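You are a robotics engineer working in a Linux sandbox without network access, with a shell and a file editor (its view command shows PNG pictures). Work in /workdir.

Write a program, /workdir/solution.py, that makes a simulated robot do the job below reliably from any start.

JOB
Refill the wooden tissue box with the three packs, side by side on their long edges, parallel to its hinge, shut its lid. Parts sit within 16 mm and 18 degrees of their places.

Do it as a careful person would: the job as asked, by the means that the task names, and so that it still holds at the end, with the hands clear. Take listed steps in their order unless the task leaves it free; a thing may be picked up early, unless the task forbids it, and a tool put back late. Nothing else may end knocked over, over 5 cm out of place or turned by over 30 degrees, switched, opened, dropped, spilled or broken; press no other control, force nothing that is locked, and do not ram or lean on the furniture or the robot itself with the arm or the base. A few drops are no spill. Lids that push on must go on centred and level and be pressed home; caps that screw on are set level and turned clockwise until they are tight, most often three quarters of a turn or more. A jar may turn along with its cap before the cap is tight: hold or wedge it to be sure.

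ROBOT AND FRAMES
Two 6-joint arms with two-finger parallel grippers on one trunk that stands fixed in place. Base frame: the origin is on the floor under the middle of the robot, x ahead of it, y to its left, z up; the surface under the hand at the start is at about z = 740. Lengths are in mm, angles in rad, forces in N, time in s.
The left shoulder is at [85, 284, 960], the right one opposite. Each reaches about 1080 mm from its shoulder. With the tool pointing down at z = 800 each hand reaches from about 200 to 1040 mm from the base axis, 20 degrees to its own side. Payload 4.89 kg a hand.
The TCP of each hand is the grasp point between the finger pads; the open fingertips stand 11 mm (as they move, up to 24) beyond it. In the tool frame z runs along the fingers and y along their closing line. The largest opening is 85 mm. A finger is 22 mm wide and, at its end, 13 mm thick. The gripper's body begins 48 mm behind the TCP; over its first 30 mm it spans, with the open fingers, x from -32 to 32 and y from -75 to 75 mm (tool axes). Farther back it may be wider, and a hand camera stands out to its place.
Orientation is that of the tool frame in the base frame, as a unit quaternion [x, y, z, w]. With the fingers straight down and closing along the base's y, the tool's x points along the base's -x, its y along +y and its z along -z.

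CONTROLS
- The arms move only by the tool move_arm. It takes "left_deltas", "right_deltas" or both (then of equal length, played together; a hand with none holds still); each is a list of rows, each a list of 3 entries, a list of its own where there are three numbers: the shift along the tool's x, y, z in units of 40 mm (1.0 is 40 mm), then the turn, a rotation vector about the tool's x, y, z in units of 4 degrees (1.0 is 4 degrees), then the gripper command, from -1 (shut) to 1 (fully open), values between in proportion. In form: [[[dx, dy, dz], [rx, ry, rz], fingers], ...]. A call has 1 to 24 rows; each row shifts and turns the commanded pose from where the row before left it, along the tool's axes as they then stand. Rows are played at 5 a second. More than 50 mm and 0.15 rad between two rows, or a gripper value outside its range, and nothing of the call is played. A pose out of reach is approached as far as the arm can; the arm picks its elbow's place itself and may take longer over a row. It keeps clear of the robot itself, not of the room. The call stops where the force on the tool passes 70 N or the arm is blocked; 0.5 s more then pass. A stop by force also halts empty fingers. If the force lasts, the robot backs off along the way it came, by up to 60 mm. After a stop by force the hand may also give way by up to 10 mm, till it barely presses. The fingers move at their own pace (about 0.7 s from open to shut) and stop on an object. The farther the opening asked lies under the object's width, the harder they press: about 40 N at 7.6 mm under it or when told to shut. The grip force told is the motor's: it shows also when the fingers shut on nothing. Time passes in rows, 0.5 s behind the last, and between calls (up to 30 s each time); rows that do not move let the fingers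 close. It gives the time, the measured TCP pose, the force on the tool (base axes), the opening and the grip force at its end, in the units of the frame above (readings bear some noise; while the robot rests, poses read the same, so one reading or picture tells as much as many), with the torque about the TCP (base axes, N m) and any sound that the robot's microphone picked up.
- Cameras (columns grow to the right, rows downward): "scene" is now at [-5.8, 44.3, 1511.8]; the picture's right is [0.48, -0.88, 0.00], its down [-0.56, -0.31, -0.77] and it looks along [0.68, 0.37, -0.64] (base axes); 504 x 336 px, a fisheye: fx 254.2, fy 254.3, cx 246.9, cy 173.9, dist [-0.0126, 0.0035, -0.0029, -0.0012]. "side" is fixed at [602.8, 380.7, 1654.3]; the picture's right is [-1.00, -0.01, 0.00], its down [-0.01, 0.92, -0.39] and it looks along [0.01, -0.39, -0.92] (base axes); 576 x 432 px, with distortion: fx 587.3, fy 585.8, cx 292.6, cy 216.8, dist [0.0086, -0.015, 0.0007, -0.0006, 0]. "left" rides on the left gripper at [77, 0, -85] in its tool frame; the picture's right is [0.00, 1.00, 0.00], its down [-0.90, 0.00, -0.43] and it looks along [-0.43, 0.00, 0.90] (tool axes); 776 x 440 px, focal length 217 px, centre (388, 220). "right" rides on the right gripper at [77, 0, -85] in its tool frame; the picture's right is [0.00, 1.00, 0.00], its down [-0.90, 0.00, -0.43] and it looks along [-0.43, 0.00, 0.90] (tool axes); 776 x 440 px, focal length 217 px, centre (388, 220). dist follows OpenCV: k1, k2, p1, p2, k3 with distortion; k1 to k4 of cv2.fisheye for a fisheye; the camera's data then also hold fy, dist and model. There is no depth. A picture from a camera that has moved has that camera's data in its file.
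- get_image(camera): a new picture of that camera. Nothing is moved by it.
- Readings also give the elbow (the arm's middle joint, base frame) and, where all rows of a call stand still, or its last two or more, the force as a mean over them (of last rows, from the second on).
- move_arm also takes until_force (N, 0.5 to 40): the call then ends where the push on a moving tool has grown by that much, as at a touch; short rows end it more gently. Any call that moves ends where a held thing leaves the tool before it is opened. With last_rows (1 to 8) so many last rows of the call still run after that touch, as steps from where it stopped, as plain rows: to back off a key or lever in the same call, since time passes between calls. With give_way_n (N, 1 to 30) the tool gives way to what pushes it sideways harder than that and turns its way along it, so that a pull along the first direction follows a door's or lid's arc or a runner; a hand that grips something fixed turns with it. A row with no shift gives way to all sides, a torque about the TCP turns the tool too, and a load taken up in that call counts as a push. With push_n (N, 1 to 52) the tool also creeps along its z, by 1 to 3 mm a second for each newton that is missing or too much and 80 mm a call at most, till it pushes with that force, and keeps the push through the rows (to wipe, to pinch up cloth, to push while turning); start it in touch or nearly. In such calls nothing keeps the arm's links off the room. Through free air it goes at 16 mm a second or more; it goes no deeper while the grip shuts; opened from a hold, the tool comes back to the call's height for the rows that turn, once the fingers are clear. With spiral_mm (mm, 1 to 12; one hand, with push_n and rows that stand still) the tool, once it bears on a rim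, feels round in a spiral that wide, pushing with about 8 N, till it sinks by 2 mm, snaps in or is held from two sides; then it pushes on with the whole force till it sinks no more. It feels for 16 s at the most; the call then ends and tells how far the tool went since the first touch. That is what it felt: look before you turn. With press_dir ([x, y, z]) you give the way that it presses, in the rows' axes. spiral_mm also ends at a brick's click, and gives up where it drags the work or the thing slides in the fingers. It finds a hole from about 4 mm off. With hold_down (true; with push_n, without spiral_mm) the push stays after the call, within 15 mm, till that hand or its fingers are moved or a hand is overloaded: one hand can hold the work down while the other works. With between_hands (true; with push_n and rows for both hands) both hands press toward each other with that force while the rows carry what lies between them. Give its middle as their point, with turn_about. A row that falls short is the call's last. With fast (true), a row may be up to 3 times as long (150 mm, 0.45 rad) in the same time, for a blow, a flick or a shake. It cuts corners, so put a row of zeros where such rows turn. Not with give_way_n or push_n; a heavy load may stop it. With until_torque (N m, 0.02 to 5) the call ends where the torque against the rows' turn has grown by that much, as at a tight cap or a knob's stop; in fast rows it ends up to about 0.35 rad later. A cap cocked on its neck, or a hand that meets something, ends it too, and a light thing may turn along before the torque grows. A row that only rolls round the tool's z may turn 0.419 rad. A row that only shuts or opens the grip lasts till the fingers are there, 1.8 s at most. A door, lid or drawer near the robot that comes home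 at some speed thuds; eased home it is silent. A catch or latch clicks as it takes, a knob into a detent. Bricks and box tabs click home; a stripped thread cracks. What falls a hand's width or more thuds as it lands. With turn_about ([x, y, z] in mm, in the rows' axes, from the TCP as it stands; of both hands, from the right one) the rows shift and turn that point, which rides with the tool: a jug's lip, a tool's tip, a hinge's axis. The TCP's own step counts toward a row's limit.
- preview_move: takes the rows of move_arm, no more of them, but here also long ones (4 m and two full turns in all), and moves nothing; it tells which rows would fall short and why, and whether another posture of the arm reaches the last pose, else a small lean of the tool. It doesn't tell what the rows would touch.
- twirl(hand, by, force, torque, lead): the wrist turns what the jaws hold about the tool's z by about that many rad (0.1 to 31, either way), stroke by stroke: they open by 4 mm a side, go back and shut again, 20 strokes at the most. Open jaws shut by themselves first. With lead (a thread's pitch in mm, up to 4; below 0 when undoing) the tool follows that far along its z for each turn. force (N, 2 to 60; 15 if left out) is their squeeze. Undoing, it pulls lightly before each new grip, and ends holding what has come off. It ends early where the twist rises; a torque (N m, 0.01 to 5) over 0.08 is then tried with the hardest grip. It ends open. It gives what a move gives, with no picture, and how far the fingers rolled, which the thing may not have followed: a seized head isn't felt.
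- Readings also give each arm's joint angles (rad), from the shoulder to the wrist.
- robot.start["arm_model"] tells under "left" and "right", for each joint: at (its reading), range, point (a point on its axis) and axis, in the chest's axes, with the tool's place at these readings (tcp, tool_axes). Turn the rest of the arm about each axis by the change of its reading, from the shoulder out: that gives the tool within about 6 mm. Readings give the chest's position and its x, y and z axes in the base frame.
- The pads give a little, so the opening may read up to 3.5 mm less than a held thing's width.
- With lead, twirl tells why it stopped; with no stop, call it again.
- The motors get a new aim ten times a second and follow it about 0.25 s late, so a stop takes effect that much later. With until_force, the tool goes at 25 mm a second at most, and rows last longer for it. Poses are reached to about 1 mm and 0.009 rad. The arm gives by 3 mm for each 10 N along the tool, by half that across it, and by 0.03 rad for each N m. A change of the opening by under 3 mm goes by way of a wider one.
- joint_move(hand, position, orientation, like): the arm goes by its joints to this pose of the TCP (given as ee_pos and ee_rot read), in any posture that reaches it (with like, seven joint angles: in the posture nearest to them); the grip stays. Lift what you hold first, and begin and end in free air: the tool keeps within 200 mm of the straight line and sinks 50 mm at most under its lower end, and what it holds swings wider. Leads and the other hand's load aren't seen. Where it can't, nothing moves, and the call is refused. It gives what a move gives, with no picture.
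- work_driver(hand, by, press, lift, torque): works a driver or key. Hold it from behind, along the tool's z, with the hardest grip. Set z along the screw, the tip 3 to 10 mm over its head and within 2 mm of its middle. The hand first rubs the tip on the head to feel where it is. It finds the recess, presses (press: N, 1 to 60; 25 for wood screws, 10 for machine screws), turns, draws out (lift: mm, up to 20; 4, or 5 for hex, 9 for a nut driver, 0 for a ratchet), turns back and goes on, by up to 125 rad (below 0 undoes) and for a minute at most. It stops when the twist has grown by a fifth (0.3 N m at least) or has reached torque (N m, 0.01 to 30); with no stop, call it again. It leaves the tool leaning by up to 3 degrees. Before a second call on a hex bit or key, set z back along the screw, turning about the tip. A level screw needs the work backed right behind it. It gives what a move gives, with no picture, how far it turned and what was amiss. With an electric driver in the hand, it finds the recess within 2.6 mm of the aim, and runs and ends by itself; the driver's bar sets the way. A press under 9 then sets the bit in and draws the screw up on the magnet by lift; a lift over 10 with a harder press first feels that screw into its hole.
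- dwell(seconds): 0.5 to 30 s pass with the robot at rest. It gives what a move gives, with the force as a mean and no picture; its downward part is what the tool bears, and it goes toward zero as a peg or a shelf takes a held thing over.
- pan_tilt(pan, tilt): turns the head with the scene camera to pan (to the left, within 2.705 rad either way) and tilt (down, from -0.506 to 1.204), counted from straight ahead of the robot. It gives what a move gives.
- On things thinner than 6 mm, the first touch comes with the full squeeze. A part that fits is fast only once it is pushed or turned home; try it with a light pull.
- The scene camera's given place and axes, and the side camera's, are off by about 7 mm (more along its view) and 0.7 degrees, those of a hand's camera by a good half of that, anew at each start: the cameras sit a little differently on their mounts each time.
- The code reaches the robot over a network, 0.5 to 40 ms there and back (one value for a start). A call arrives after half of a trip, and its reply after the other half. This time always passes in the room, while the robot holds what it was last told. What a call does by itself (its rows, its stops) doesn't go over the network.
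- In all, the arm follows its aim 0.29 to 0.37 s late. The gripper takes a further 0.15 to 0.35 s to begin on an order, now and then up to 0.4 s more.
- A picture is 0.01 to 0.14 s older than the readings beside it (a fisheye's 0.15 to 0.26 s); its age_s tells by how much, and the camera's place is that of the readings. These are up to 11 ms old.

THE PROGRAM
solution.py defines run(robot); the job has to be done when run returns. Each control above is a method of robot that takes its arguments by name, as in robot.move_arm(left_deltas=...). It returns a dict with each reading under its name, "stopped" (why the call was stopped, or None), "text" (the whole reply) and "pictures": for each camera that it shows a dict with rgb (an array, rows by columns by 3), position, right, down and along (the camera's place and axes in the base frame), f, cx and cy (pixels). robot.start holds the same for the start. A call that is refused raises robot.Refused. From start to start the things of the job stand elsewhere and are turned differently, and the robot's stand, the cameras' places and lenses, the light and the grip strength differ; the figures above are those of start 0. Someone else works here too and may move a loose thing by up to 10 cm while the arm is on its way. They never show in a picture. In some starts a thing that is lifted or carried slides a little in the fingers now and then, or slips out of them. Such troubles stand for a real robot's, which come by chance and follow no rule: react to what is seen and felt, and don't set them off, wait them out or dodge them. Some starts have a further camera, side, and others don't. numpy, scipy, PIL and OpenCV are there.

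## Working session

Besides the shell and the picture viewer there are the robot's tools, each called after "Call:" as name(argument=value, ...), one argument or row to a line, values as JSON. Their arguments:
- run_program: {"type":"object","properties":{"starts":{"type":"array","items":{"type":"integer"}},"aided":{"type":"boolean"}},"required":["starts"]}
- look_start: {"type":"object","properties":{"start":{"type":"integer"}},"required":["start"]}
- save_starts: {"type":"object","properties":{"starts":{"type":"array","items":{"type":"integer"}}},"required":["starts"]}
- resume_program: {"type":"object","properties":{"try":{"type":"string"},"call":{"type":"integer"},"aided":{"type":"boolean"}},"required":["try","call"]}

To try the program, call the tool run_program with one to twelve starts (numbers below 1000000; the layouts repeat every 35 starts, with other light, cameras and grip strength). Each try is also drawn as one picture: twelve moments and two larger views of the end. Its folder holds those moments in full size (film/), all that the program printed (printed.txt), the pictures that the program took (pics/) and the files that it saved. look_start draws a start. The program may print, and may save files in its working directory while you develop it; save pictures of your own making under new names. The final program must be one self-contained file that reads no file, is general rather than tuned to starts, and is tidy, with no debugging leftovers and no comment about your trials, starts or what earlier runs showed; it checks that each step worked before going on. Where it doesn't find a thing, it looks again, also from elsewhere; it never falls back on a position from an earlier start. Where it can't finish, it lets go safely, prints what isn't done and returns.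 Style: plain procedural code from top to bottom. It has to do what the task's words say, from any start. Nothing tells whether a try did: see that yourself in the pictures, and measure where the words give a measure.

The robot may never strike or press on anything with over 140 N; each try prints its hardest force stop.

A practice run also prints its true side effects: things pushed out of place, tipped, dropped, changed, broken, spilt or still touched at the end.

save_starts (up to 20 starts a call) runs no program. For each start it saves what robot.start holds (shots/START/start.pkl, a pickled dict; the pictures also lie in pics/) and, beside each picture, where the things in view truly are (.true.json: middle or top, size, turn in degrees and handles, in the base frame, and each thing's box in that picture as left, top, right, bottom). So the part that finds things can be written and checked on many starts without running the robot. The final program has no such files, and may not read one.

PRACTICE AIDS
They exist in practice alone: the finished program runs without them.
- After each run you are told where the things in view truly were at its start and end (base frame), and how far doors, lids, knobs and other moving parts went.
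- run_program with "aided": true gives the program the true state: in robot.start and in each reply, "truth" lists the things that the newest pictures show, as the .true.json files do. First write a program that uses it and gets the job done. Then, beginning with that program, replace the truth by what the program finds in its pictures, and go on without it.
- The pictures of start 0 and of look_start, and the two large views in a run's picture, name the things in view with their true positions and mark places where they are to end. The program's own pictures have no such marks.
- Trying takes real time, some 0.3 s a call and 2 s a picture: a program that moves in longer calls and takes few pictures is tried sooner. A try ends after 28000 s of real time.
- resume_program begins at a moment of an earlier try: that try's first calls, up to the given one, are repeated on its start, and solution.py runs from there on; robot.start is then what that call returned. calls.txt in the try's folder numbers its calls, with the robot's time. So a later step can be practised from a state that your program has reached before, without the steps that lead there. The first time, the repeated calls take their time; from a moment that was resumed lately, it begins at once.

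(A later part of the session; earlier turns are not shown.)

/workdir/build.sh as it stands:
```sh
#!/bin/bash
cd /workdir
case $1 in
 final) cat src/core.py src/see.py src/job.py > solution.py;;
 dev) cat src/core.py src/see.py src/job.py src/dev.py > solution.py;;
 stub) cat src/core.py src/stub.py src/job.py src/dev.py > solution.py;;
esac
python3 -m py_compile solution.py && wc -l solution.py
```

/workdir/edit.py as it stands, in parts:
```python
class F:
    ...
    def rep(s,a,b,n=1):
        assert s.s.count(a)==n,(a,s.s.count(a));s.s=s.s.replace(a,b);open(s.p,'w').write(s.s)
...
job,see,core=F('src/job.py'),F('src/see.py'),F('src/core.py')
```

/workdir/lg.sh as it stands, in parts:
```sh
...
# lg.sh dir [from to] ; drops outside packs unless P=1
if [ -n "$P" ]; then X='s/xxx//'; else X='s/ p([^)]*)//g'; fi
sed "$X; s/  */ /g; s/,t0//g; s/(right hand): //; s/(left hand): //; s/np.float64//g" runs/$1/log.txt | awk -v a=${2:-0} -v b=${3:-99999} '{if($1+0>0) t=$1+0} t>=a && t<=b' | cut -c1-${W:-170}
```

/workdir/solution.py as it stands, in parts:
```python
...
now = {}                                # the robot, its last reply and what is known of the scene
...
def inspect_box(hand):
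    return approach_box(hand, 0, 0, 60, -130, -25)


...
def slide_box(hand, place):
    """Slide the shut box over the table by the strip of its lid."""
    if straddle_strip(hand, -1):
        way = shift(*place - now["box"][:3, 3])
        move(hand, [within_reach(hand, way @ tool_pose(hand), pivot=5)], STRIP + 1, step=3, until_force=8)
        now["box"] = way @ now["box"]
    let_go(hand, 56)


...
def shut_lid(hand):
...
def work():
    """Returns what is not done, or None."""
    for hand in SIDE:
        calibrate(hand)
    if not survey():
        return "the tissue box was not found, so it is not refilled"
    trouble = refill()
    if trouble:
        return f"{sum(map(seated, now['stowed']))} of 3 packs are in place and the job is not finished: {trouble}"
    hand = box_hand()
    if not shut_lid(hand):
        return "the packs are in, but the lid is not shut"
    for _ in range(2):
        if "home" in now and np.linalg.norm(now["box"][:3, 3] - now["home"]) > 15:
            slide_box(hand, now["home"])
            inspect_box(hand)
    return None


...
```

```bash
cd /workdir; cat src/see.py
```

```text
# ---------------------------------------------------------------- pictures

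def apply(pose, points):
    return points @ pose[..., :3, :3].swapaxes(-1, -2) + pose[..., None, :3, 3]


def project(lens, points):
    """Pixels of the points, for any number of 3x4 projections."""
    local = lens.astype(np.float32) @ np.vstack([points.T, np.ones(len(points))]).astype(np.float32)
    return (local[..., :2, :] / np.maximum(local[..., 2:, :], 1e-3)).swapaxes(-1, -2)


def sample(image, pixels, method=cv2.INTER_LINEAR):
    rows = np.ascontiguousarray(pixels.reshape(-1, *pixels.shape[-2:]))
    return cv2.remap(image, rows, None, method).reshape(pixels.shape[:-1] + image.shape[2:])


def first_hit(origins, rays, blocks):
    """At what multiple of each ray from its origin the first block is met."""
    nearest = np.full(rays.shape[:-1], np.inf, np.float32)
    for inverse in map(np.linalg.inv, blocks):
        start = apply(inverse, origins).astype(np.float32)
        slowness = 1 / (rays @ inverse[:3, :3].T + 1e-9).astype(np.float32)
        middle, half = np.moveaxis(-start * slowness, -1, 0), np.moveaxis(np.abs(slowness), -1, 0)
        enter, leave = np.maximum.reduce(list(middle - half)), np.minimum.reduce(list(middle + half))
        nearest = np.where((enter < leave) & (enter > 0), np.minimum(nearest, enter), nearest)
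    return nearest


def covered(view, blocks):
    """The view, with what lies behind the blocks marked as hidden."""
    rows, columns = np.indices(view["depth"].shape) * 4
    rays = np.dstack([columns, rows, np.ones_like(rows)]) @ np.linalg.inv(view["lens"][:, :3]).T
    return {**view, "depth": np.minimum(view["depth"], first_hit(view["place"][None], rays, blocks))}


def look(hand, hiding=None):
    """A picture of the hand's camera, with maps of how much each pixel looks like band, paper and wood."""
    picture = now["robot"].get_image(camera=hand)["pictures"][hand]
    camera = shift(*picture["position"])
    camera[:3, :3] = np.column_stack([picture["right"], picture["down"], picture["along"]])
    tool = tool_pose(hand)
    camera = tool @ now["mount"][hand] @ np.linalg.inv(tool) @ camera
    inner = np.array([[picture["f"], 0, picture["cx"] - 0.5], [0, picture["f"], picture["cy"] - 0.5], [0, 0, 1]])
    rgb = picture["rgb"].astype(np.float32)
    logs = np.log(cv2.GaussianBlur(rgb, (0, 0), 1.0) + 10)
    light = logs.mean(2)
    plain = (np.ptp(logs, axis=2) < 0.3) & (light > np.median(light)) & (rgb.max(2) < 250)
    logs -= np.median(logs[plain], axis=0)
    red, green, blue = np.moveaxis(logs, 2, 0)
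    band = np.clip(np.minimum(1.8 * green - red - 0.8 * blue - 0.26, green - red - 0.05) / 0.1, -1, 1)
    glare = rgb[..., 0] > 0.96 * rgb[..., 0].max()
    wood = np.clip(np.minimum(green - blue - 0.13 + 0.09 * glare, red - green + 0.12) / 0.04, -1, 1)
    paper = np.clip(np.minimum(0.22 - np.ptp(logs, axis=2), logs.mean(2) + 1.0) / 0.06, -1, 0.25)
    rgb *= max(1, 180 / np.median(rgb[plain]))
    view = dict(rgb=rgb, place=camera[:3, 3], lens=inner @ np.linalg.inv(camera)[:3], f=picture["f"], logs=logs,
                stuff=np.dstack([band, paper, wood]), blurred={},
                depth=np.full((rgb.shape[0] // 4, rgb.shape[1] // 4), 1e4, np.float32))
    return covered(view, hiding or gripper_blocks(tool, reading(hand, "opening")))


def slopes(image, sigma):
    """Column and row slopes, scaled so that a step shows with its height."""
    smooth = cv2.GaussianBlur(image, (0, 0), sigma)
    return [cv2.Scharr(smooth, -1, *order, scale=np.hypot(sigma, 0.9) * 2.5 / 32) for order in ((1, 0), (0, 1))]


def blurred(view, sigma):
    """The picture's edge tensor and its maps at this blur, in pixels."""
    level = int(np.clip(np.round(2 * np.log2(sigma)), -1, 7))
    if level not in view["blurred"]:
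        across, down = slopes(view["rgb"], 2 ** (level / 2))
        tensor = np.dstack([(a * b).mean(2) for a, b in ((across, across), (across, down), (down, down))])
        view["blurred"][level] = tensor, cv2.GaussianBlur(view["stuff"], (0, 0), 2 ** (level / 2))
    return view["blurred"][level]


# ---------------------------------------------------------------- models and their fit

def pieces(lines, step):
    """Polylines cut into short pieces, as pairs of end points."""
    cuts = [np.linspace(a, b, int(np.linalg.norm(np.subtract(a, b)) / step) + 2)
            for line in lines for a, b in zip(line, line[1:])]
    return np.concatenate([np.stack([cut[:-1], cut[1:]], 1) for cut in cuts])


def edges_of(block):
    corners = itertools.combinations(itertools.product((-1, 1), repeat=3), 2)
    edges = np.array([pair for pair in corners if np.abs(np.subtract(*pair)).sum() == 2])
    return list(apply(block, edges))


def patches_of(block, counts):
    """Small patches all over the block: their middles, and their outward normals scaled by area."""
    middles, normals = [], []
    for axis, side in itertools.product(range(3), (-1, 1)):
        ticks = [[side] if i == axis else (2 * np.arange(n) + 1) / n - 1 for i, n in enumerate(counts)]
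        face = list(itertools.product(*ticks))
        area = 4 * np.prod(np.delete(sizes(block), axis)) / len(face)
        middles += face
        normals += [side * area * frame_of(block)[:3, axis]] * len(face)
    return apply(block, np.array(middles)), np.array(normals)


def pack_model(half, step=11):
    """Edges and surface of a pack with these half sizes; the band runs round its longest axis."""
    body, long = np.diag([*half, 1]), np.argmax(half)
    band = np.diag([*np.where(half == half[long], BAND, half), 1])
    lines = edges_of(body) + [edge for edge in edges_of(band) if edge[0, long] == edge[1, long]]
    middles, normals = patches_of(body, np.round(half / half[long] * 88 / step).astype(int) + (half < 20))
    edges = pieces(lines, step)
    return dict(edges=edges, sides=np.trunc(1.001 * edges.mean(1) / half), middles=middles, normals=normals, solids=[body],
                stuff=np.eye(3)[np.where(np.abs(middles[:, long]) < BAND, 0, 1)])


def box_model(angle, step=11):
    """Edges and wooden surface of the box, with its lid at this angle."""
    lid, is_open = box_blocks(np.eye(4), angle)[-1], bool(angle > 50)
    body = span(-65, 65, -63.5, 63.5, -BOX_HEIGHT, FRONT_RIM)
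    lines = [edge for edge in edges_of(body) if edge[:, 2].min() < FRONT_RIM - 1]
    lines += [[(-65, -63.5, 0), (-65, 64, 0), (65, 64, 0), (65, -63.5, 0)], [(-59, 58, 0), (59, 58, 0)]]
    middles, normals = patches_of(body, (4, 4, 2))
    middles, normals = middles[normals[:, 2] == 0], normals[normals[:, 2] == 0]
    if is_open:
        lines += [[(-59, y, FRONT_RIM), (59, y, FRONT_RIM)] for y in (-63.5, INNER_FRONT)]
        lines += [[(x, 57.5, 0), (x, -63.5, 0), (x * 65 / 59, -63.5, 0)] for x in (-59, 59)]
    face, oval = -3 if is_open else 3, np.linspace(0, 2 * np.pi, 200 // step)
    on_lid = [np.column_stack([33.5 * np.cos(oval), 20.5 * np.sin(oval) - 55.1, np.full_like(oval, face)]),
              [(58, 3.4, face), (58, -LID_LENGTH, face), (-58, -LID_LENGTH, face), (-58, 3.4, face), (58, 3.4, face)]]
    lines += [apply(hinge(angle), np.array(line)) for line in on_lid + [[(-58, -LID_LENGTH, 3), (58, -LID_LENGTH, 3)]] * is_open]
    spots, outward = patches_of(lid, (4, 4, 1))
    solid = np.linalg.norm(spots - lid[:3, 3], axis=1) > 40
    middles, normals = np.vstack([middles, spots[solid]]), np.vstack([normals, outward[solid]])
    return dict(edges=pieces(lines, step), middles=middles, normals=normals / 3, solids=[body, lid],
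                stuff=np.tile([0, 0, 1], (len(middles), 1)))


def in_sight(view, poses, points, solids):
    """For each pose: the points' rays from the camera, and which of them are not hidden."""
    eyes = apply(np.linalg.inv(poses), view["place"][None])
    lenses = view["lens"] @ poses
    pixels, depth = project(lenses, points), lenses[:, 2, :3] @ points.T + lenses[:, 2, 3:]
    free = first_hit(eyes, points - eyes, solids) > 0.995
    free &= (depth > 20) & (sample(view["depth"], pixels / 4, cv2.INTER_NEAREST) > depth - 3)
    return points - eyes, free


def evidence(view, model, poses, blur):
    """For rows of nearby poses: scores of the model's edges and surface, and how much of each is in sight."""
    leading, lenses = poses[:, 0], view["lens"] @ poses
    scale = view["f"] / np.median(np.linalg.norm(leading[:, :3, 3] - view["place"], axis=1)) * 1.15
    tensor, stuff = blurred(view, blur * scale)
    middles = model["edges"].mean(1)
    along = project(lenses[:, 0], model["edges"][:, 1]) - project(lenses[:, 0], model["edges"][:, 0])
    rays, free = in_sight(view, leading, middles, model["solids"])
    lengths = np.linalg.norm(np.cross(unit(rays), model["edges"][:, 1] - model["edges"][:, 0]), axis=-1) * free
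    if "sides" in model:        # the edges of a face that is seen edge-on would all count the same line
        lengths *= np.clip((-unit(rays) * model["sides"]).max(-1) / 0.2, 0, 1)
    x, y = np.moveaxis(unit(along), -1, 0)
    form = np.stack([y * y - 3 * x * x, -8 * x * y, x * x - 3 * y * y], -1)
    step = np.einsum("knmc,kmc->knm", sample(tensor, project(lenses, middles), cv2.INTER_CUBIC), form)
    edges = np.einsum("knm,km->kn", np.log1p(np.sqrt(step.clip(0)) / 6) - 0.6, lengths)
    rays, free = in_sight(view, leading, model["middles"], model["solids"])
    areas = -(unit(rays) * model["normals"]).sum(-1).clip(None, 0) * free / 12
    surface = np.einsum("knmc,kmc->kn", sample(stuff, project(lenses, model["middles"])),
                        areas[..., None] * model["stuff"])
    return edges, surface, lengths.sum(1), areas.sum(1)


def nudges(steps):
    """Poses from rows of three shifts and three turns in degrees."""
    poses = np.zeros(steps.shape[:-1] + (4, 4))
    turns = Rotation.from_rotvec(np.radians(steps[..., 3:]).reshape(-1, 3)).as_matrix()
    poses[..., :3, :3], poses[..., :3, 3], poses[..., 3, 3] = turns.reshape(*steps.shape[:-1], 3, 3), steps[..., :3], 1
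    return poses


def search(score, starts, spread, blurs, count=48, stiffness=0.0):
    """Random search about each start, drawing in on its best tries. Returns the poses and their scores."""
    random, spread = np.random.default_rng(0), np.array(spread, float)
    centres = np.zeros((len(starts), 1, 6))
    tries = random.normal(size=(len(starts), count, 6))
    for blur in blurs:
        tries[:, :1] = centres
        values = score(starts[:, None] @ nudges(tries * spread), blur) - stiffness * (tries ** 2 * (spread > 0)).sum(-1)
        best = np.take_along_axis(tries, np.argsort(-values)[:, :count // 5, None], 1)
        scatter, centres = best - centres, best.mean(1, keepdims=True)
        tries = centres + random.normal(size=(len(starts), count, count // 5)) @ scatter / np.sqrt(count // 5)
    poses = starts[:, None] @ nudges(centres * spread)
    return poses[:, 0], score(poses, blurs[-1])[:, 0]


def scorer(views, model):
    return lambda poses, blur: sum(sum(evidence(view, model, poses, blur)[:2]) for view in views)


def likeliest(score, poses, blur, count):
    """The best of many poses, leaving out those much like a better one."""
    values = np.concatenate([score(poses[i:i + 1000, None], blur)[:, 0] for i in range(0, len(poses), 1000)])
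    poses, chosen = poses[np.argsort(-values)], []
    while len(poses) and len(chosen) < count:
        chosen.append(poses[0])
        poses = poses[np.linalg.norm((poses - poses[0]) * [45, 45, 45, 1], axis=(1, 2)) > 18]
    return np.array(chosen)


def spread_over(places, turns):
    poses = np.repeat(np.array(turns)[None], len(places), 0)
    poses[..., :3, 3] += places[:, None]
    return poses.reshape(-1, 4, 4)


def grid(x0, x1, y0, y1, z, step):
    return np.array(list(itertools.product(np.arange(x0, x1, step), np.arange(y0, y1, step), [z])))


def calibrate(hand):
    """Find how the camera sits on its mount, from the outline of the open gripper."""
    view, tool = look(hand), tool_pose(hand)
    eye = apply(np.linalg.inv(tool), view["place"][None])[0]
    lens = view["lens"] @ tool @ shift(*eye)
    outline = np.concatenate([OUTLINE, OUTLINE[:, ::-1] * [1, -1, 1]]) - eye
    points = np.linspace(outline[:, 0], outline[:, 1], 7)[1:-1].reshape(-1, 3)
    outward = np.tile(unit(project(lens, outline[:, 1]) - project(lens, outline[:, 0]))[:, ::-1] * [1, -1], (5, 1))
    fields = {blur: np.dstack(slopes(view["rgb"].mean(2), blur)) for blur in (1, 3)}

    def score(poses, blur):
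        rise = (sample(fields[blur], project(lens @ poses, points), cv2.INTER_CUBIC) * outward).sum(-1)
        return np.arcsinh(rise / 20).sum(-1)

    start = likeliest(score, spread_over(np.mgrid[-12:13:2, -12:13:2, -16:17:2].reshape(3, -1).T, [np.eye(4)]), 3, 1)
    poses, _ = search(score, start, [3, 3, 3, 0.3, 0.3, 0.3], [3] * 3 + [1] * 20, 200, 0.1)
    now["mount"][hand] = shift(*eye) @ np.linalg.inv(poses[0]) @ shift(*-eye)


def quality(views, model, pose):
    """The score for each millimetre of edge in sight, and how much the surface looks as it should."""
    edges, surface, length, area = np.sum([[part.item() for part in evidence(view, model, pose[None, None], FINE)]
                                           for view in views], 0)
    return (edges + surface) / (length + 60), (surface - 15) / (area + 15)


def box_candidates(views, anywhere):
    """Poses around where the box was last seen, or wherever wood surrounds a darker middle."""
    if not anywhere:
        return now["box"] @ spread_over(grid(-120, 121, -120, 121, 0, 12), [turn(0, 0, a) for a in range(-40, 41, 10)])
    places = grid(500, 1200, -500, 500, TABLE + BOX_HEIGHT, 9)
    ring = [(0, 0, 0)] + [44 * turn(0, 0, a)[:3, 0] for a in range(0, 360, 30)]
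    ranks = []
    for view in views:
        pixels = project(view["lens"], (places[:, None] + ring).reshape(-1, 3)).reshape(-1, len(ring), 2)
        light, wood = sample(view["logs"].mean(2), pixels), sample(view["stuff"], pixels)[:, 1:, 2]
        ranks.append(wood.mean(1) + np.minimum(light.mean(1) - light[:, 0], 0.5))
    return spread_over(places[np.argsort(-np.max(ranks, 0))[:120]], [turn(0, 0, a) for a in range(0, 360, 10)])


def locate_box(views, anywhere=False):
    """Update the box and its lid's angle from the views. Returns whether it was found."""
    poses, fits = box_candidates(views, anywhere), []
    for angles in (0, 10, 16, 24, 32), (100, LID_OPEN, 96, 91, 86, 81):
        shortlist = likeliest(scorer(views, box_model(angles[0], 30)), poses, 5, 12)
        for angle in angles:
            score = scorer(views, box_model(angle))
            starts = likeliest(score, shortlist, 4, 3)
            if anywhere and angle == 0:
                starts = np.concatenate([starts @ turn(0, 0, a) for a in range(0, 360, 90)])
            fitted, scores = search(score, starts, [5, 5, 0, 0, 0, 4], [4, 3, 2, 1.4, 1.4], 40)
            nearby = np.concatenate([centre @ spread_over(grid(-6, 7, -7.5, 8, 0, 1.5), [np.eye(4)])
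                                     for centre in [fitted[np.argmax(scores)]] + [now["box"]] * (not anywhere)])
            (pose,), (value,) = search(score, likeliest(score, nearby, FINE, 1), [1, 1, 0, 0, 0, 1], [FINE] * 5, 40)
            fits.append((value * (1 if angle in (0, LID_OPEN) else 0.86), angle, pose))
    _, angle, pose = max(fits, key=lambda fit: fit[0])
    if max(quality([view], box_model(angle), pose)[0] for view in views) < 0.85:
        return False
    now.update(box=pose, lid=angle)
    return True


def explained(view, blocks):
    """The view without the pixels that show these blocks."""
    return {**view, "depth": np.where(covered(view, blocks)["depth"] < view["depth"], 0, view["depth"])}


def pack_quality(views, model, pose):
    """The quality of a pack's fit, or zero unless it shows paper, with green just where the band should be."""
    fit, surface = quality(views, model, pose)
    band = quality(views, {**model, "stuff": (2 * model["stuff"] - 1) * [1, 0, 0]}, pose)[1]
    in_shade = distance(pose, now["box"] @ shift(0, 38, BOX_FLOOR + PACK[2])) < 15      # at the back, under the lid
    return fit * (fit > 1.0 - 0.45 * in_shade and surface > -0.3 - 0.2 * in_shade and band > 0.6 - 0.2 * in_shade)


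def fit_packs(views, half, candidates, leeway, may_lean, neighbours):
    """Credible packs of these half sizes as (score, block); each is taken as level unless it clearly leans."""
    model, body = pack_model(half), np.diag([*half, 1])

    def score(poses, blur):
        sunk = -clearances((poses @ body).reshape(-1, 4, 4), neighbours).min(1).reshape(poses.shape[:2])
        return scorer(views, model)(poses, blur) - 25 * (sunk - 1.5).clip(0)

    starts = likeliest(scorer(views, pack_model(half, 22)), candidates, 3, 6)
    starts = search(score, starts, [4, 4, leeway, 0, 0, 5], [3, 2, 2, 1.4, 1.4, FINE], stiffness=2)[0]
    starts = likeliest(score, starts, FINE, 2)
    level = leaning = search(score, starts, [1, 1, leeway, 0, 0, 1], [FINE] * 5, stiffness=1)
    if may_lean:
        leaning = search(score, starts, [3, 3, 5, 9, 7, 3], [3, 2, 2, 1.4, 1.4] + [FINE] * 7, 100)
    fits = []
    for pose, value, leaning_pose, leaning_value in zip(*level, *leaning):
        if pack_quality(views, model, leaning_pose) > max(1.0, pack_quality(views, model, pose)) + 0.3:
            pose, value = leaning_pose, 0.9 * leaning_value
        if pack_quality(views, model, pose) and gap([pose @ body], neighbours) > -6:
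            fits.append((value * (1 if half[2] == PACK[2] else 0.85), upright(pose @ body)))
    return fits


def pack_candidates(views, half, centre, radius, floor):
    """Resting poses within the radius whose band would fall on green pixels."""
    places = grid(centre[0] - radius, centre[0] + radius, centre[1] - radius, centre[1] + radius, floor + half[2], 6)
    rise, near = (0, 8) if half[2] == PACK[0] else (half[2], 1)
    green = [sample(blurred(view, near)[1] + 1, project(view["lens"], places + [0, 0, rise])[:, None])[:, 0, 0]
             for view in views]
    return spread_over(places[np.max(green, 0) > 0.8 / near], [turn(0, 0, a) for a in range(0, 180, 12)])


def clear_of(poses, half, blocks):
    """Those of the poses in which a pack of these half sizes does not sink deep into one of the blocks."""
    for block in blocks:
        poses = poses[clearances(poses @ np.diag([*half, 1]), [block])[:, 0] > -12]
    return poses


def pick_out_packs(views, options, leeway, most):
    """Take the best fitting pack out of the views again and again. Returns the total score and the blocks."""
    total, found, walls = 0, [], box_blocks(now["box"], now["lid"])[:4]
    while len(found) < most:
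        options = [(half, clear_of(poses, half, found[-1:] or walls)) for half, poses in options]
        fits = [fit for half, poses in options if len(poses)
                for fit in fit_packs(views, half, poses, leeway, len(options) > 1, walls + found)]
        if not fits:
            break
        score, block = max(fits, key=lambda fit: fit[0])
        total, found, views = total + score, found + [block], [explained(view, [block]) for view in views]
    return total, found


def unexplained_green(view, found):
    """Points at all heights where a pack may be, on the rays of green pixels that the found packs don't explain."""
    depth = explained(view, [block @ np.diag([1.1, 1.3, 1.15, 1]) for block in found])["depth"]
    green = np.argwhere((blurred(view, 1.4)[1][::4, ::4, 0] > 0.5) & (depth > 90))[:, ::-1] * 4
    rays = np.column_stack([green, np.ones(len(green))]) @ np.linalg.inv(view["lens"][:, :3]).T
    heights = np.arange(TABLE + 25, TABLE + 165, 4) - view["place"][2]
    return (view["place"] + heights[:, None, None] * rays / rays[:, 2:]).reshape(-1, 3)


def find_tumbled(views, centre, radius, found):
    """The block of one more pack near a point, in any attitude, or None."""
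    spots = np.concatenate([unexplained_green(view, found) for view in views])
    spots = spots[np.abs(spots[:, :2] - centre).max(1) < radius]
    if len(spots) < 150:
        return None
    random, count, model, rough = np.random.default_rng(0), 120000, pack_model(PACK), pack_model(PACK, 22)
    on_band = random.choice(np.flatnonzero(model["stuff"][:, 0]), count)
    tilts = random.uniform(-90, 90, (count, 1)) * np.eye(6)[random.choice([3, 4], count)]
    poses = nudges(np.column_stack([random.choice(spots, count), random.uniform(0, 180, (count, 1)) * [0, 0, 1]])) @ nudges(tilts)
    poses[:, :3, 3] = apply(poses, -model["middles"][on_band, None])[:, 0]
    poses = poses[(poses[:, 2, :3] * unit(model["normals"][on_band])).sum(1) > -0.2]
    poses = clear_of(poses, PACK, box_blocks(now["box"], now["lid"]) + found + [span(0, 2000, -1000, 1000, 0, TABLE)])
    if not len(poses):
        return None
    views = [explained(view, found) for view in views]
    poses, _ = search(scorer(views, rough), likeliest(scorer(views, rough), poses, 6, 30), [7, 7, 7, 10, 10, 10],
                      [6, 6, 4, 4, 4, 3, 3], 80)
    starts = likeliest(scorer(views, model), poses, 2, 8)
    poses, scores = search(scorer(views, model), starts, [4, 4, 4, 6, 6, 6], [3, 2, 2, 1.4, 1.4] + [FINE] * 7, 100)
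    pose = poses[np.argmax(scores)]
    return upright(pose @ np.diag([*PACK, 1])) if pack_quality(views, model, pose) > 1.4 else None


def locate_packs(views, centre, radius, floor, leeway, most):
    """Blocks of the packs near a point: level on their long edges, or lying anyhow if that fits better."""
    options = [(half, pack_candidates(views, half, centre, radius, floor))
               for half in (PACK, PACK[[0, 2, 1]], PACK[[2, 1, 0]])]
    _, found = max((pick_out_packs(views, chosen, leeway, most) for chosen in (options[:1], options)),
                   key=lambda result: result[0])
    tumbled = find_tumbled(views, centre, radius, found) if len(found) < most else None
    if tumbled is None:
        return found
    return [tumbled] + locate_packs([explained(view, [tumbled]) for view in views], centre, radius, floor, leeway, most - 1)


def behind_box(views):
    return [covered(view, box_blocks(now["box"], now["lid"])) for view in views]


def over_box(pack):
    return np.abs((np.linalg.inv(now["box"]) @ pack)[:2, 3]).max() < 66


def locate_stowed(views):
    """Update the packs in the open box, as blocks in its frame, the front one first."""
    if now["lid"] > 50:
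        packs = locate_packs(behind_box(views), now["box"][:2, 3], 54, now["box"][2, 3] + BOX_FLOOR, 0, 3)
        now["stowed"] = sorted((np.linalg.inv(now["box"]) @ pack for pack in packs if over_box(pack)),
                               key=lambda pack: pack[1, 3])


def locate_loose(views, centre, radius):
    stowed = [now["box"] @ pack for pack in now["stowed"]]
    views = [explained(view, stowed) for view in behind_box(views)]
    return [pack for pack in locate_packs(views, centre, radius, TABLE + 2, 1, 3 - len(stowed)) if not over_box(pack)]


def locate_clutter(views):
    """Points of the table plane where no view shows the bare table or the bare floor of the blue tray."""
    places = grid(600, 1050, -400, 400, TABLE, 7)
    bare = np.zeros(len(places), bool)
    for view in views:
        pixels = project(view["lens"], places)[:, None]
        tensor, logs = sample(blurred(view, 1.4)[0], pixels)[:, 0], sample(view["logs"], pixels)[:, 0]
        pale, blue = (np.ptp(logs, axis=1) < 0.2) & (logs.mean(1) > -0.35), logs[:, 2] - logs[:, 0] > 0.15
        bare |= (tensor[:, 0] + tensor[:, 2] < 200) & (pale | blue) & (pixels[:, 0] > 2).all(1)
    rows = bare.reshape(len(set(places[:, 0])), -1)
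    crossed = np.flatnonzero((rows[:28] & rows[1:29] & rows[2:30]).mean(1) < 0.15)
    rows[:crossed.max(initial=0) + 1] = False       # all before the table's front edge
    now["clutter"] = places[~bare]


def survey():
    """Look over the table with both hands, from more places till all is found. Returns whether the box was."""
    box_seen, now["packs"] = False, []
    for x, y in (780, 40), (860, -70), (700, 140), (860, 180):
        goals = {hand: within_reach(hand, shift(x, y + 190 * side, 1030) @ DOWN) for hand, side in SIDE.items()}
        for hand in sorted(SIDE, key=lambda h: SIDE[h] * (tool_pose(h) - goals[h])[1, 3]):
            travel(hand, goals[hand], 85)
        views = [look(hand) for hand in SIDE]
        if now["clutter"] is None:
            locate_clutter(views)
        box_seen = box_seen or now["box"] is not None and locate_box(views) or locate_box(views, anywhere=True)
        if box_seen:
            seen = locate_loose(views, (830, 0), 450)
            now["packs"] = (seen + [pack for pack in now["packs"] if gap([pack], seen) > -8])[:3 - len(now["stowed"])]
            if len(known_packs()) == 3:
                break
    return box_seen


def see_box(hand, load=None):
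    """Look at the box from where the hand is; an empty hand also looks at what is in it."""
    view = look(hand) if load is None else explained(look(hand), [tool_pose(hand) @ load])
    found = locate_box([view])
    if found and load is None:
        locate_stowed([view])
    return found


def see_pack(hand, pack):
    """Look at the pack and its neighbours. Returns the pack that is nearest to its last place, or None."""
    if over_box(pack):
        seen = [now["box"] @ other for other in now["stowed"]] if see_box(hand) else []
    else:
        views, model = behind_box([look(hand)]), pack_model(sizes(pack))
        seen = locate_loose(views, pack[:2, 3], 135)
        if gap([pack], seen) > 0:       # from above a pack on end hides its band, and only its edges show
            (pose,), _ = search(scorer(views, model), frame_of(pack)[None], [3, 3, 1, 0, 0, 3], [3, 2, 1.4, FINE, FINE])
            seen += [pose * [*sizes(pack), 1]] * bool(quality(views, model, pose)[0] > 1.2)
        unseen = [other for other in now["packs"] if other is not pack and gap([other], seen) > -8]
        now["packs"] = (seen + sorted(unseen, key=lambda other: -distance(other, pack)))[:3 - len(now["stowed"])]
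    return min(seen, key=lambda other: distance(other, pack), default=None)


def squared_up(hand, load):
    """The held pack centred between the pads, and no more aslant than their opening allows."""
    across = frame_of(load)[:3, 1] * np.sign(load[1, 1])
    slant, most = np.degrees(np.arcsin(across[2])), 3.3 * max(0, reading(hand, "opening") - 2 * sizes(load)[1] - 0.3)
    load = shift(0, across @ ([0, 0, 12] - load[:3, 3]), 0) @ load
    return shift(0, 0, 12) @ turn(np.clip(slant, -most, most) - slant, 0, 0) @ shift(0, 0, -12) @ load


def see_load(hand, load):
    """The held pack, which may have slid and swung between the pads, as a block in the tool frame."""
    tool, half = tool_pose(hand), sizes(load)
    view = look(hand, [tool @ span(-12, 12, -45, 45, -240, -49)])       # between the fingers only the palm hides it
    model, expected = pack_model(half), tool @ frame_of(squared_up(hand, load))
    crosswise = np.ptp(model["edges"][..., 1], axis=1) > 0      # the paper's stripes do not run this way
    model.update({part: np.repeat(model[part], 1 + 2 * crosswise, 0) for part in ("edges", "sides")})
    score = scorer([view], model)
    slides, swings = np.mgrid[-15:16:1.5, 0:1, -24:12:1.5].reshape(3, -1).T, np.arange(-24, 25, 3)
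    slides = slides[np.argsort(np.linalg.norm(slides, axis=1))]
    rows = np.array([expected @ spread_over(slides, [turn(0, swing, 0)]) for swing in swings])
    starts = rows[range(len(rows)), score(rows, 1.2).argmax(1)]
    poses, scores = search(score, starts, [1, 1, 1, 1.2, 1, 0.8], [1.4] + [FINE] * 7, 50, 2)
    return np.linalg.inv(tool) @ poses[np.argmax(scores - 8 * np.abs(swings))] @ np.diag([*half, 1])
```

```bash
cd /workdir; for s in 73 98; do grep -n "slide_box\|straddle" runs/030_start$s/log.txt | sed -E 's/  */ /g; s/ p\([^)]*\)//g; s/ in\([^)]*\)//g' | cut -c1-220; echo; done
```

```text
11: 36.2 r straddle_strip [ 917 -157 854] e3.4 o56.3/0.0 F0.2 box(882,-151,786,76,t0) lid -0.0 
12: 37.8 r straddle_strip [ 921 -160 843] e0.5 o56.3/0.0 F0.4 box(882,-151,786,76,t0) lid -0.0 
13: 40.2 r slide_box [ 904 -166 842] e0.8 o43.6/0.8 F0.9 box(866,-152,786,76,t0) lid -0.0 
15: 44.5 r slide_box.let_go [ 905 -166 903] e1.1 o56.3/0.0 F0.2 box(866,-152,786,76,t0) lid -0.0 
20: 54.0 r straddle_strip [ 904 -162 853] e2.8 o56.3/0.1 F0.7 box(866,-152,786,76,t0) lid -0.0 
21: 56.2 r straddle_strip [ 907 -162 828] e1.0 o56.3/0.1 F1.3 box(866,-152,786,76,t0) lid -0.0 
143: 395.5 r straddle_strip [ 892 -159 856] e1.2 o55.9/0.1 F1.0 box(856,-150,786,76,t0) lid -0.0 
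144: 397.2 r straddle_strip [ 894 -158 842] e0.6 o55.9/0.0 F0.5 box(856,-150,786,76,t0) lid -0.0 
145: 399.1 r slide_box [ 909 -158 843] e12.1 o42.8/0.0 F4.0 box(869,-150,786,75,t0) lid -0.0 STOP row 7 (right hand): the force on the tool changed by as muc 
147: 403.4 r slide_box.let_go [ 908 -158 903] e1.2 o55.9/0.0 F0.5 box(869,-150,786,75,t0) lid -0.0 

11: 35.6 r straddle_strip [ 930 -143 854] e1.2 o55.9/0.1 F1.1 box(895,-153,786,106,t0) lid -0.0 
12: 37.3 r straddle_strip [ 932 -143 842] e0.3 o55.9/0.1 F1.1 box(895,-153,786,106,t0) lid -0.0 
13: 40.7 r slide_box [ 897 -154 842] e0.9 o43.1/0.6 F1.1 box(859,-164,786,107,t0) lid -0.0 
15: 45.0 r slide_box.let_go [ 896 -153 902] e1.4 o56.4/0.0 F0.6 box(859,-164,786,107,t0) lid -0.0 
20: 54.1 r straddle_strip [ 894 -153 855] e0.7 o56.2/0.1 F0.7 box(859,-164,786,107,t0) lid -0.0 
21: 56.3 r straddle_strip [ 898 -153 827] e1.1 o56.2/0.0 F0.6 box(859,-164,786,107,t0) lid -0.0 
138: 400.2 r straddle_strip [ 880 -158 856] e0.3 o56.0/0.0 F0.5 box(845,-169,786,108,t0) lid -0.0 
139: 401.8 r straddle_strip [ 882 -158 843] e0.6 o56.0/0.0 F0.8 box(845,-169,786,108,t0) lid -0.0 
140: 405.6 r slide_box [ 921 -144 843] e11.0 o43.0/0.3 F0.8 box(883,-158,786,108,t0) lid 0.0 STOP row 16 (right hand): the force on the tool changed by as mu 
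142: 409.9 r slide_box.let_go [ 921 -144 903] e1.4 o56.3/0.0 F1.2 box(883,-158,786,108,t0) lid -0.0 
```

```bash
cd /workdir; export OMP_NUM_THREADS=1 OPENBLAS_NUM_THREADS=1; cat > /tmp/e.py <<'EOF'
exec(open('edit.py').read())
job.rep('STRIP + 1, step=3, until_force=8)','STRIP + 1, step=3, until_force=20)')
job.rep('''    if not shut_lid(hand):
        return "the packs are in, but the lid is not shut"
    for _ in range(2):
        if "home" in now and np.linalg.norm(now["box"][:3, 3] - now["home"]) > 15:
            slide_box(hand, now["home"])
            inspect_box(hand)
    return None
''','''    shut = shut_lid(hand)
    for _ in range(2):
        if shut and "home" in now and np.linalg.norm(now["box"][:3, 3] - now["home"]) > 15:
            slide_box(hand, now["home"])
            shut = shut_lid(hand)
    return None if shut else "the packs are in, but the lid is not shut"
''')
EOF
python3 /tmp/e.py; cat edit.py; ./build.sh dev; grep -n "until_force=20\|shut = " solution.py; du -sh runs; df -h . | tail -1
```

```text
class F:
    def __init__(s,p): s.p=p;s.s=open(p).read()
    def rep(s,a,b,n=1):
        assert s.s.count(a)==n,(a,s.s.count(a));s.s=s.s.replace(a,b);open(s.p,'w').write(s.s)
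    def between(s,a,b,new):
        i=s.s.index(a);j=s.s.index(b,i) if b else len(s.s);s.s=s.s[:i]+new+s.s[j:];open(s.p,'w').write(s.s)
job,see,core=F('src/job.py'),F('src/see.py'),F('src/core.py')
1362 solution.py
839:        move(hand, [within_reach(hand, way @ tool_pose(hand), pivot=5)], STRIP + 1, step=3, until_force=20)
1268:    shut = shut_lid(hand)
1272:            shut = shut_lid(hand)
1.8G	runs
/dev/vda        252G  3.4G   78G   5% /
```

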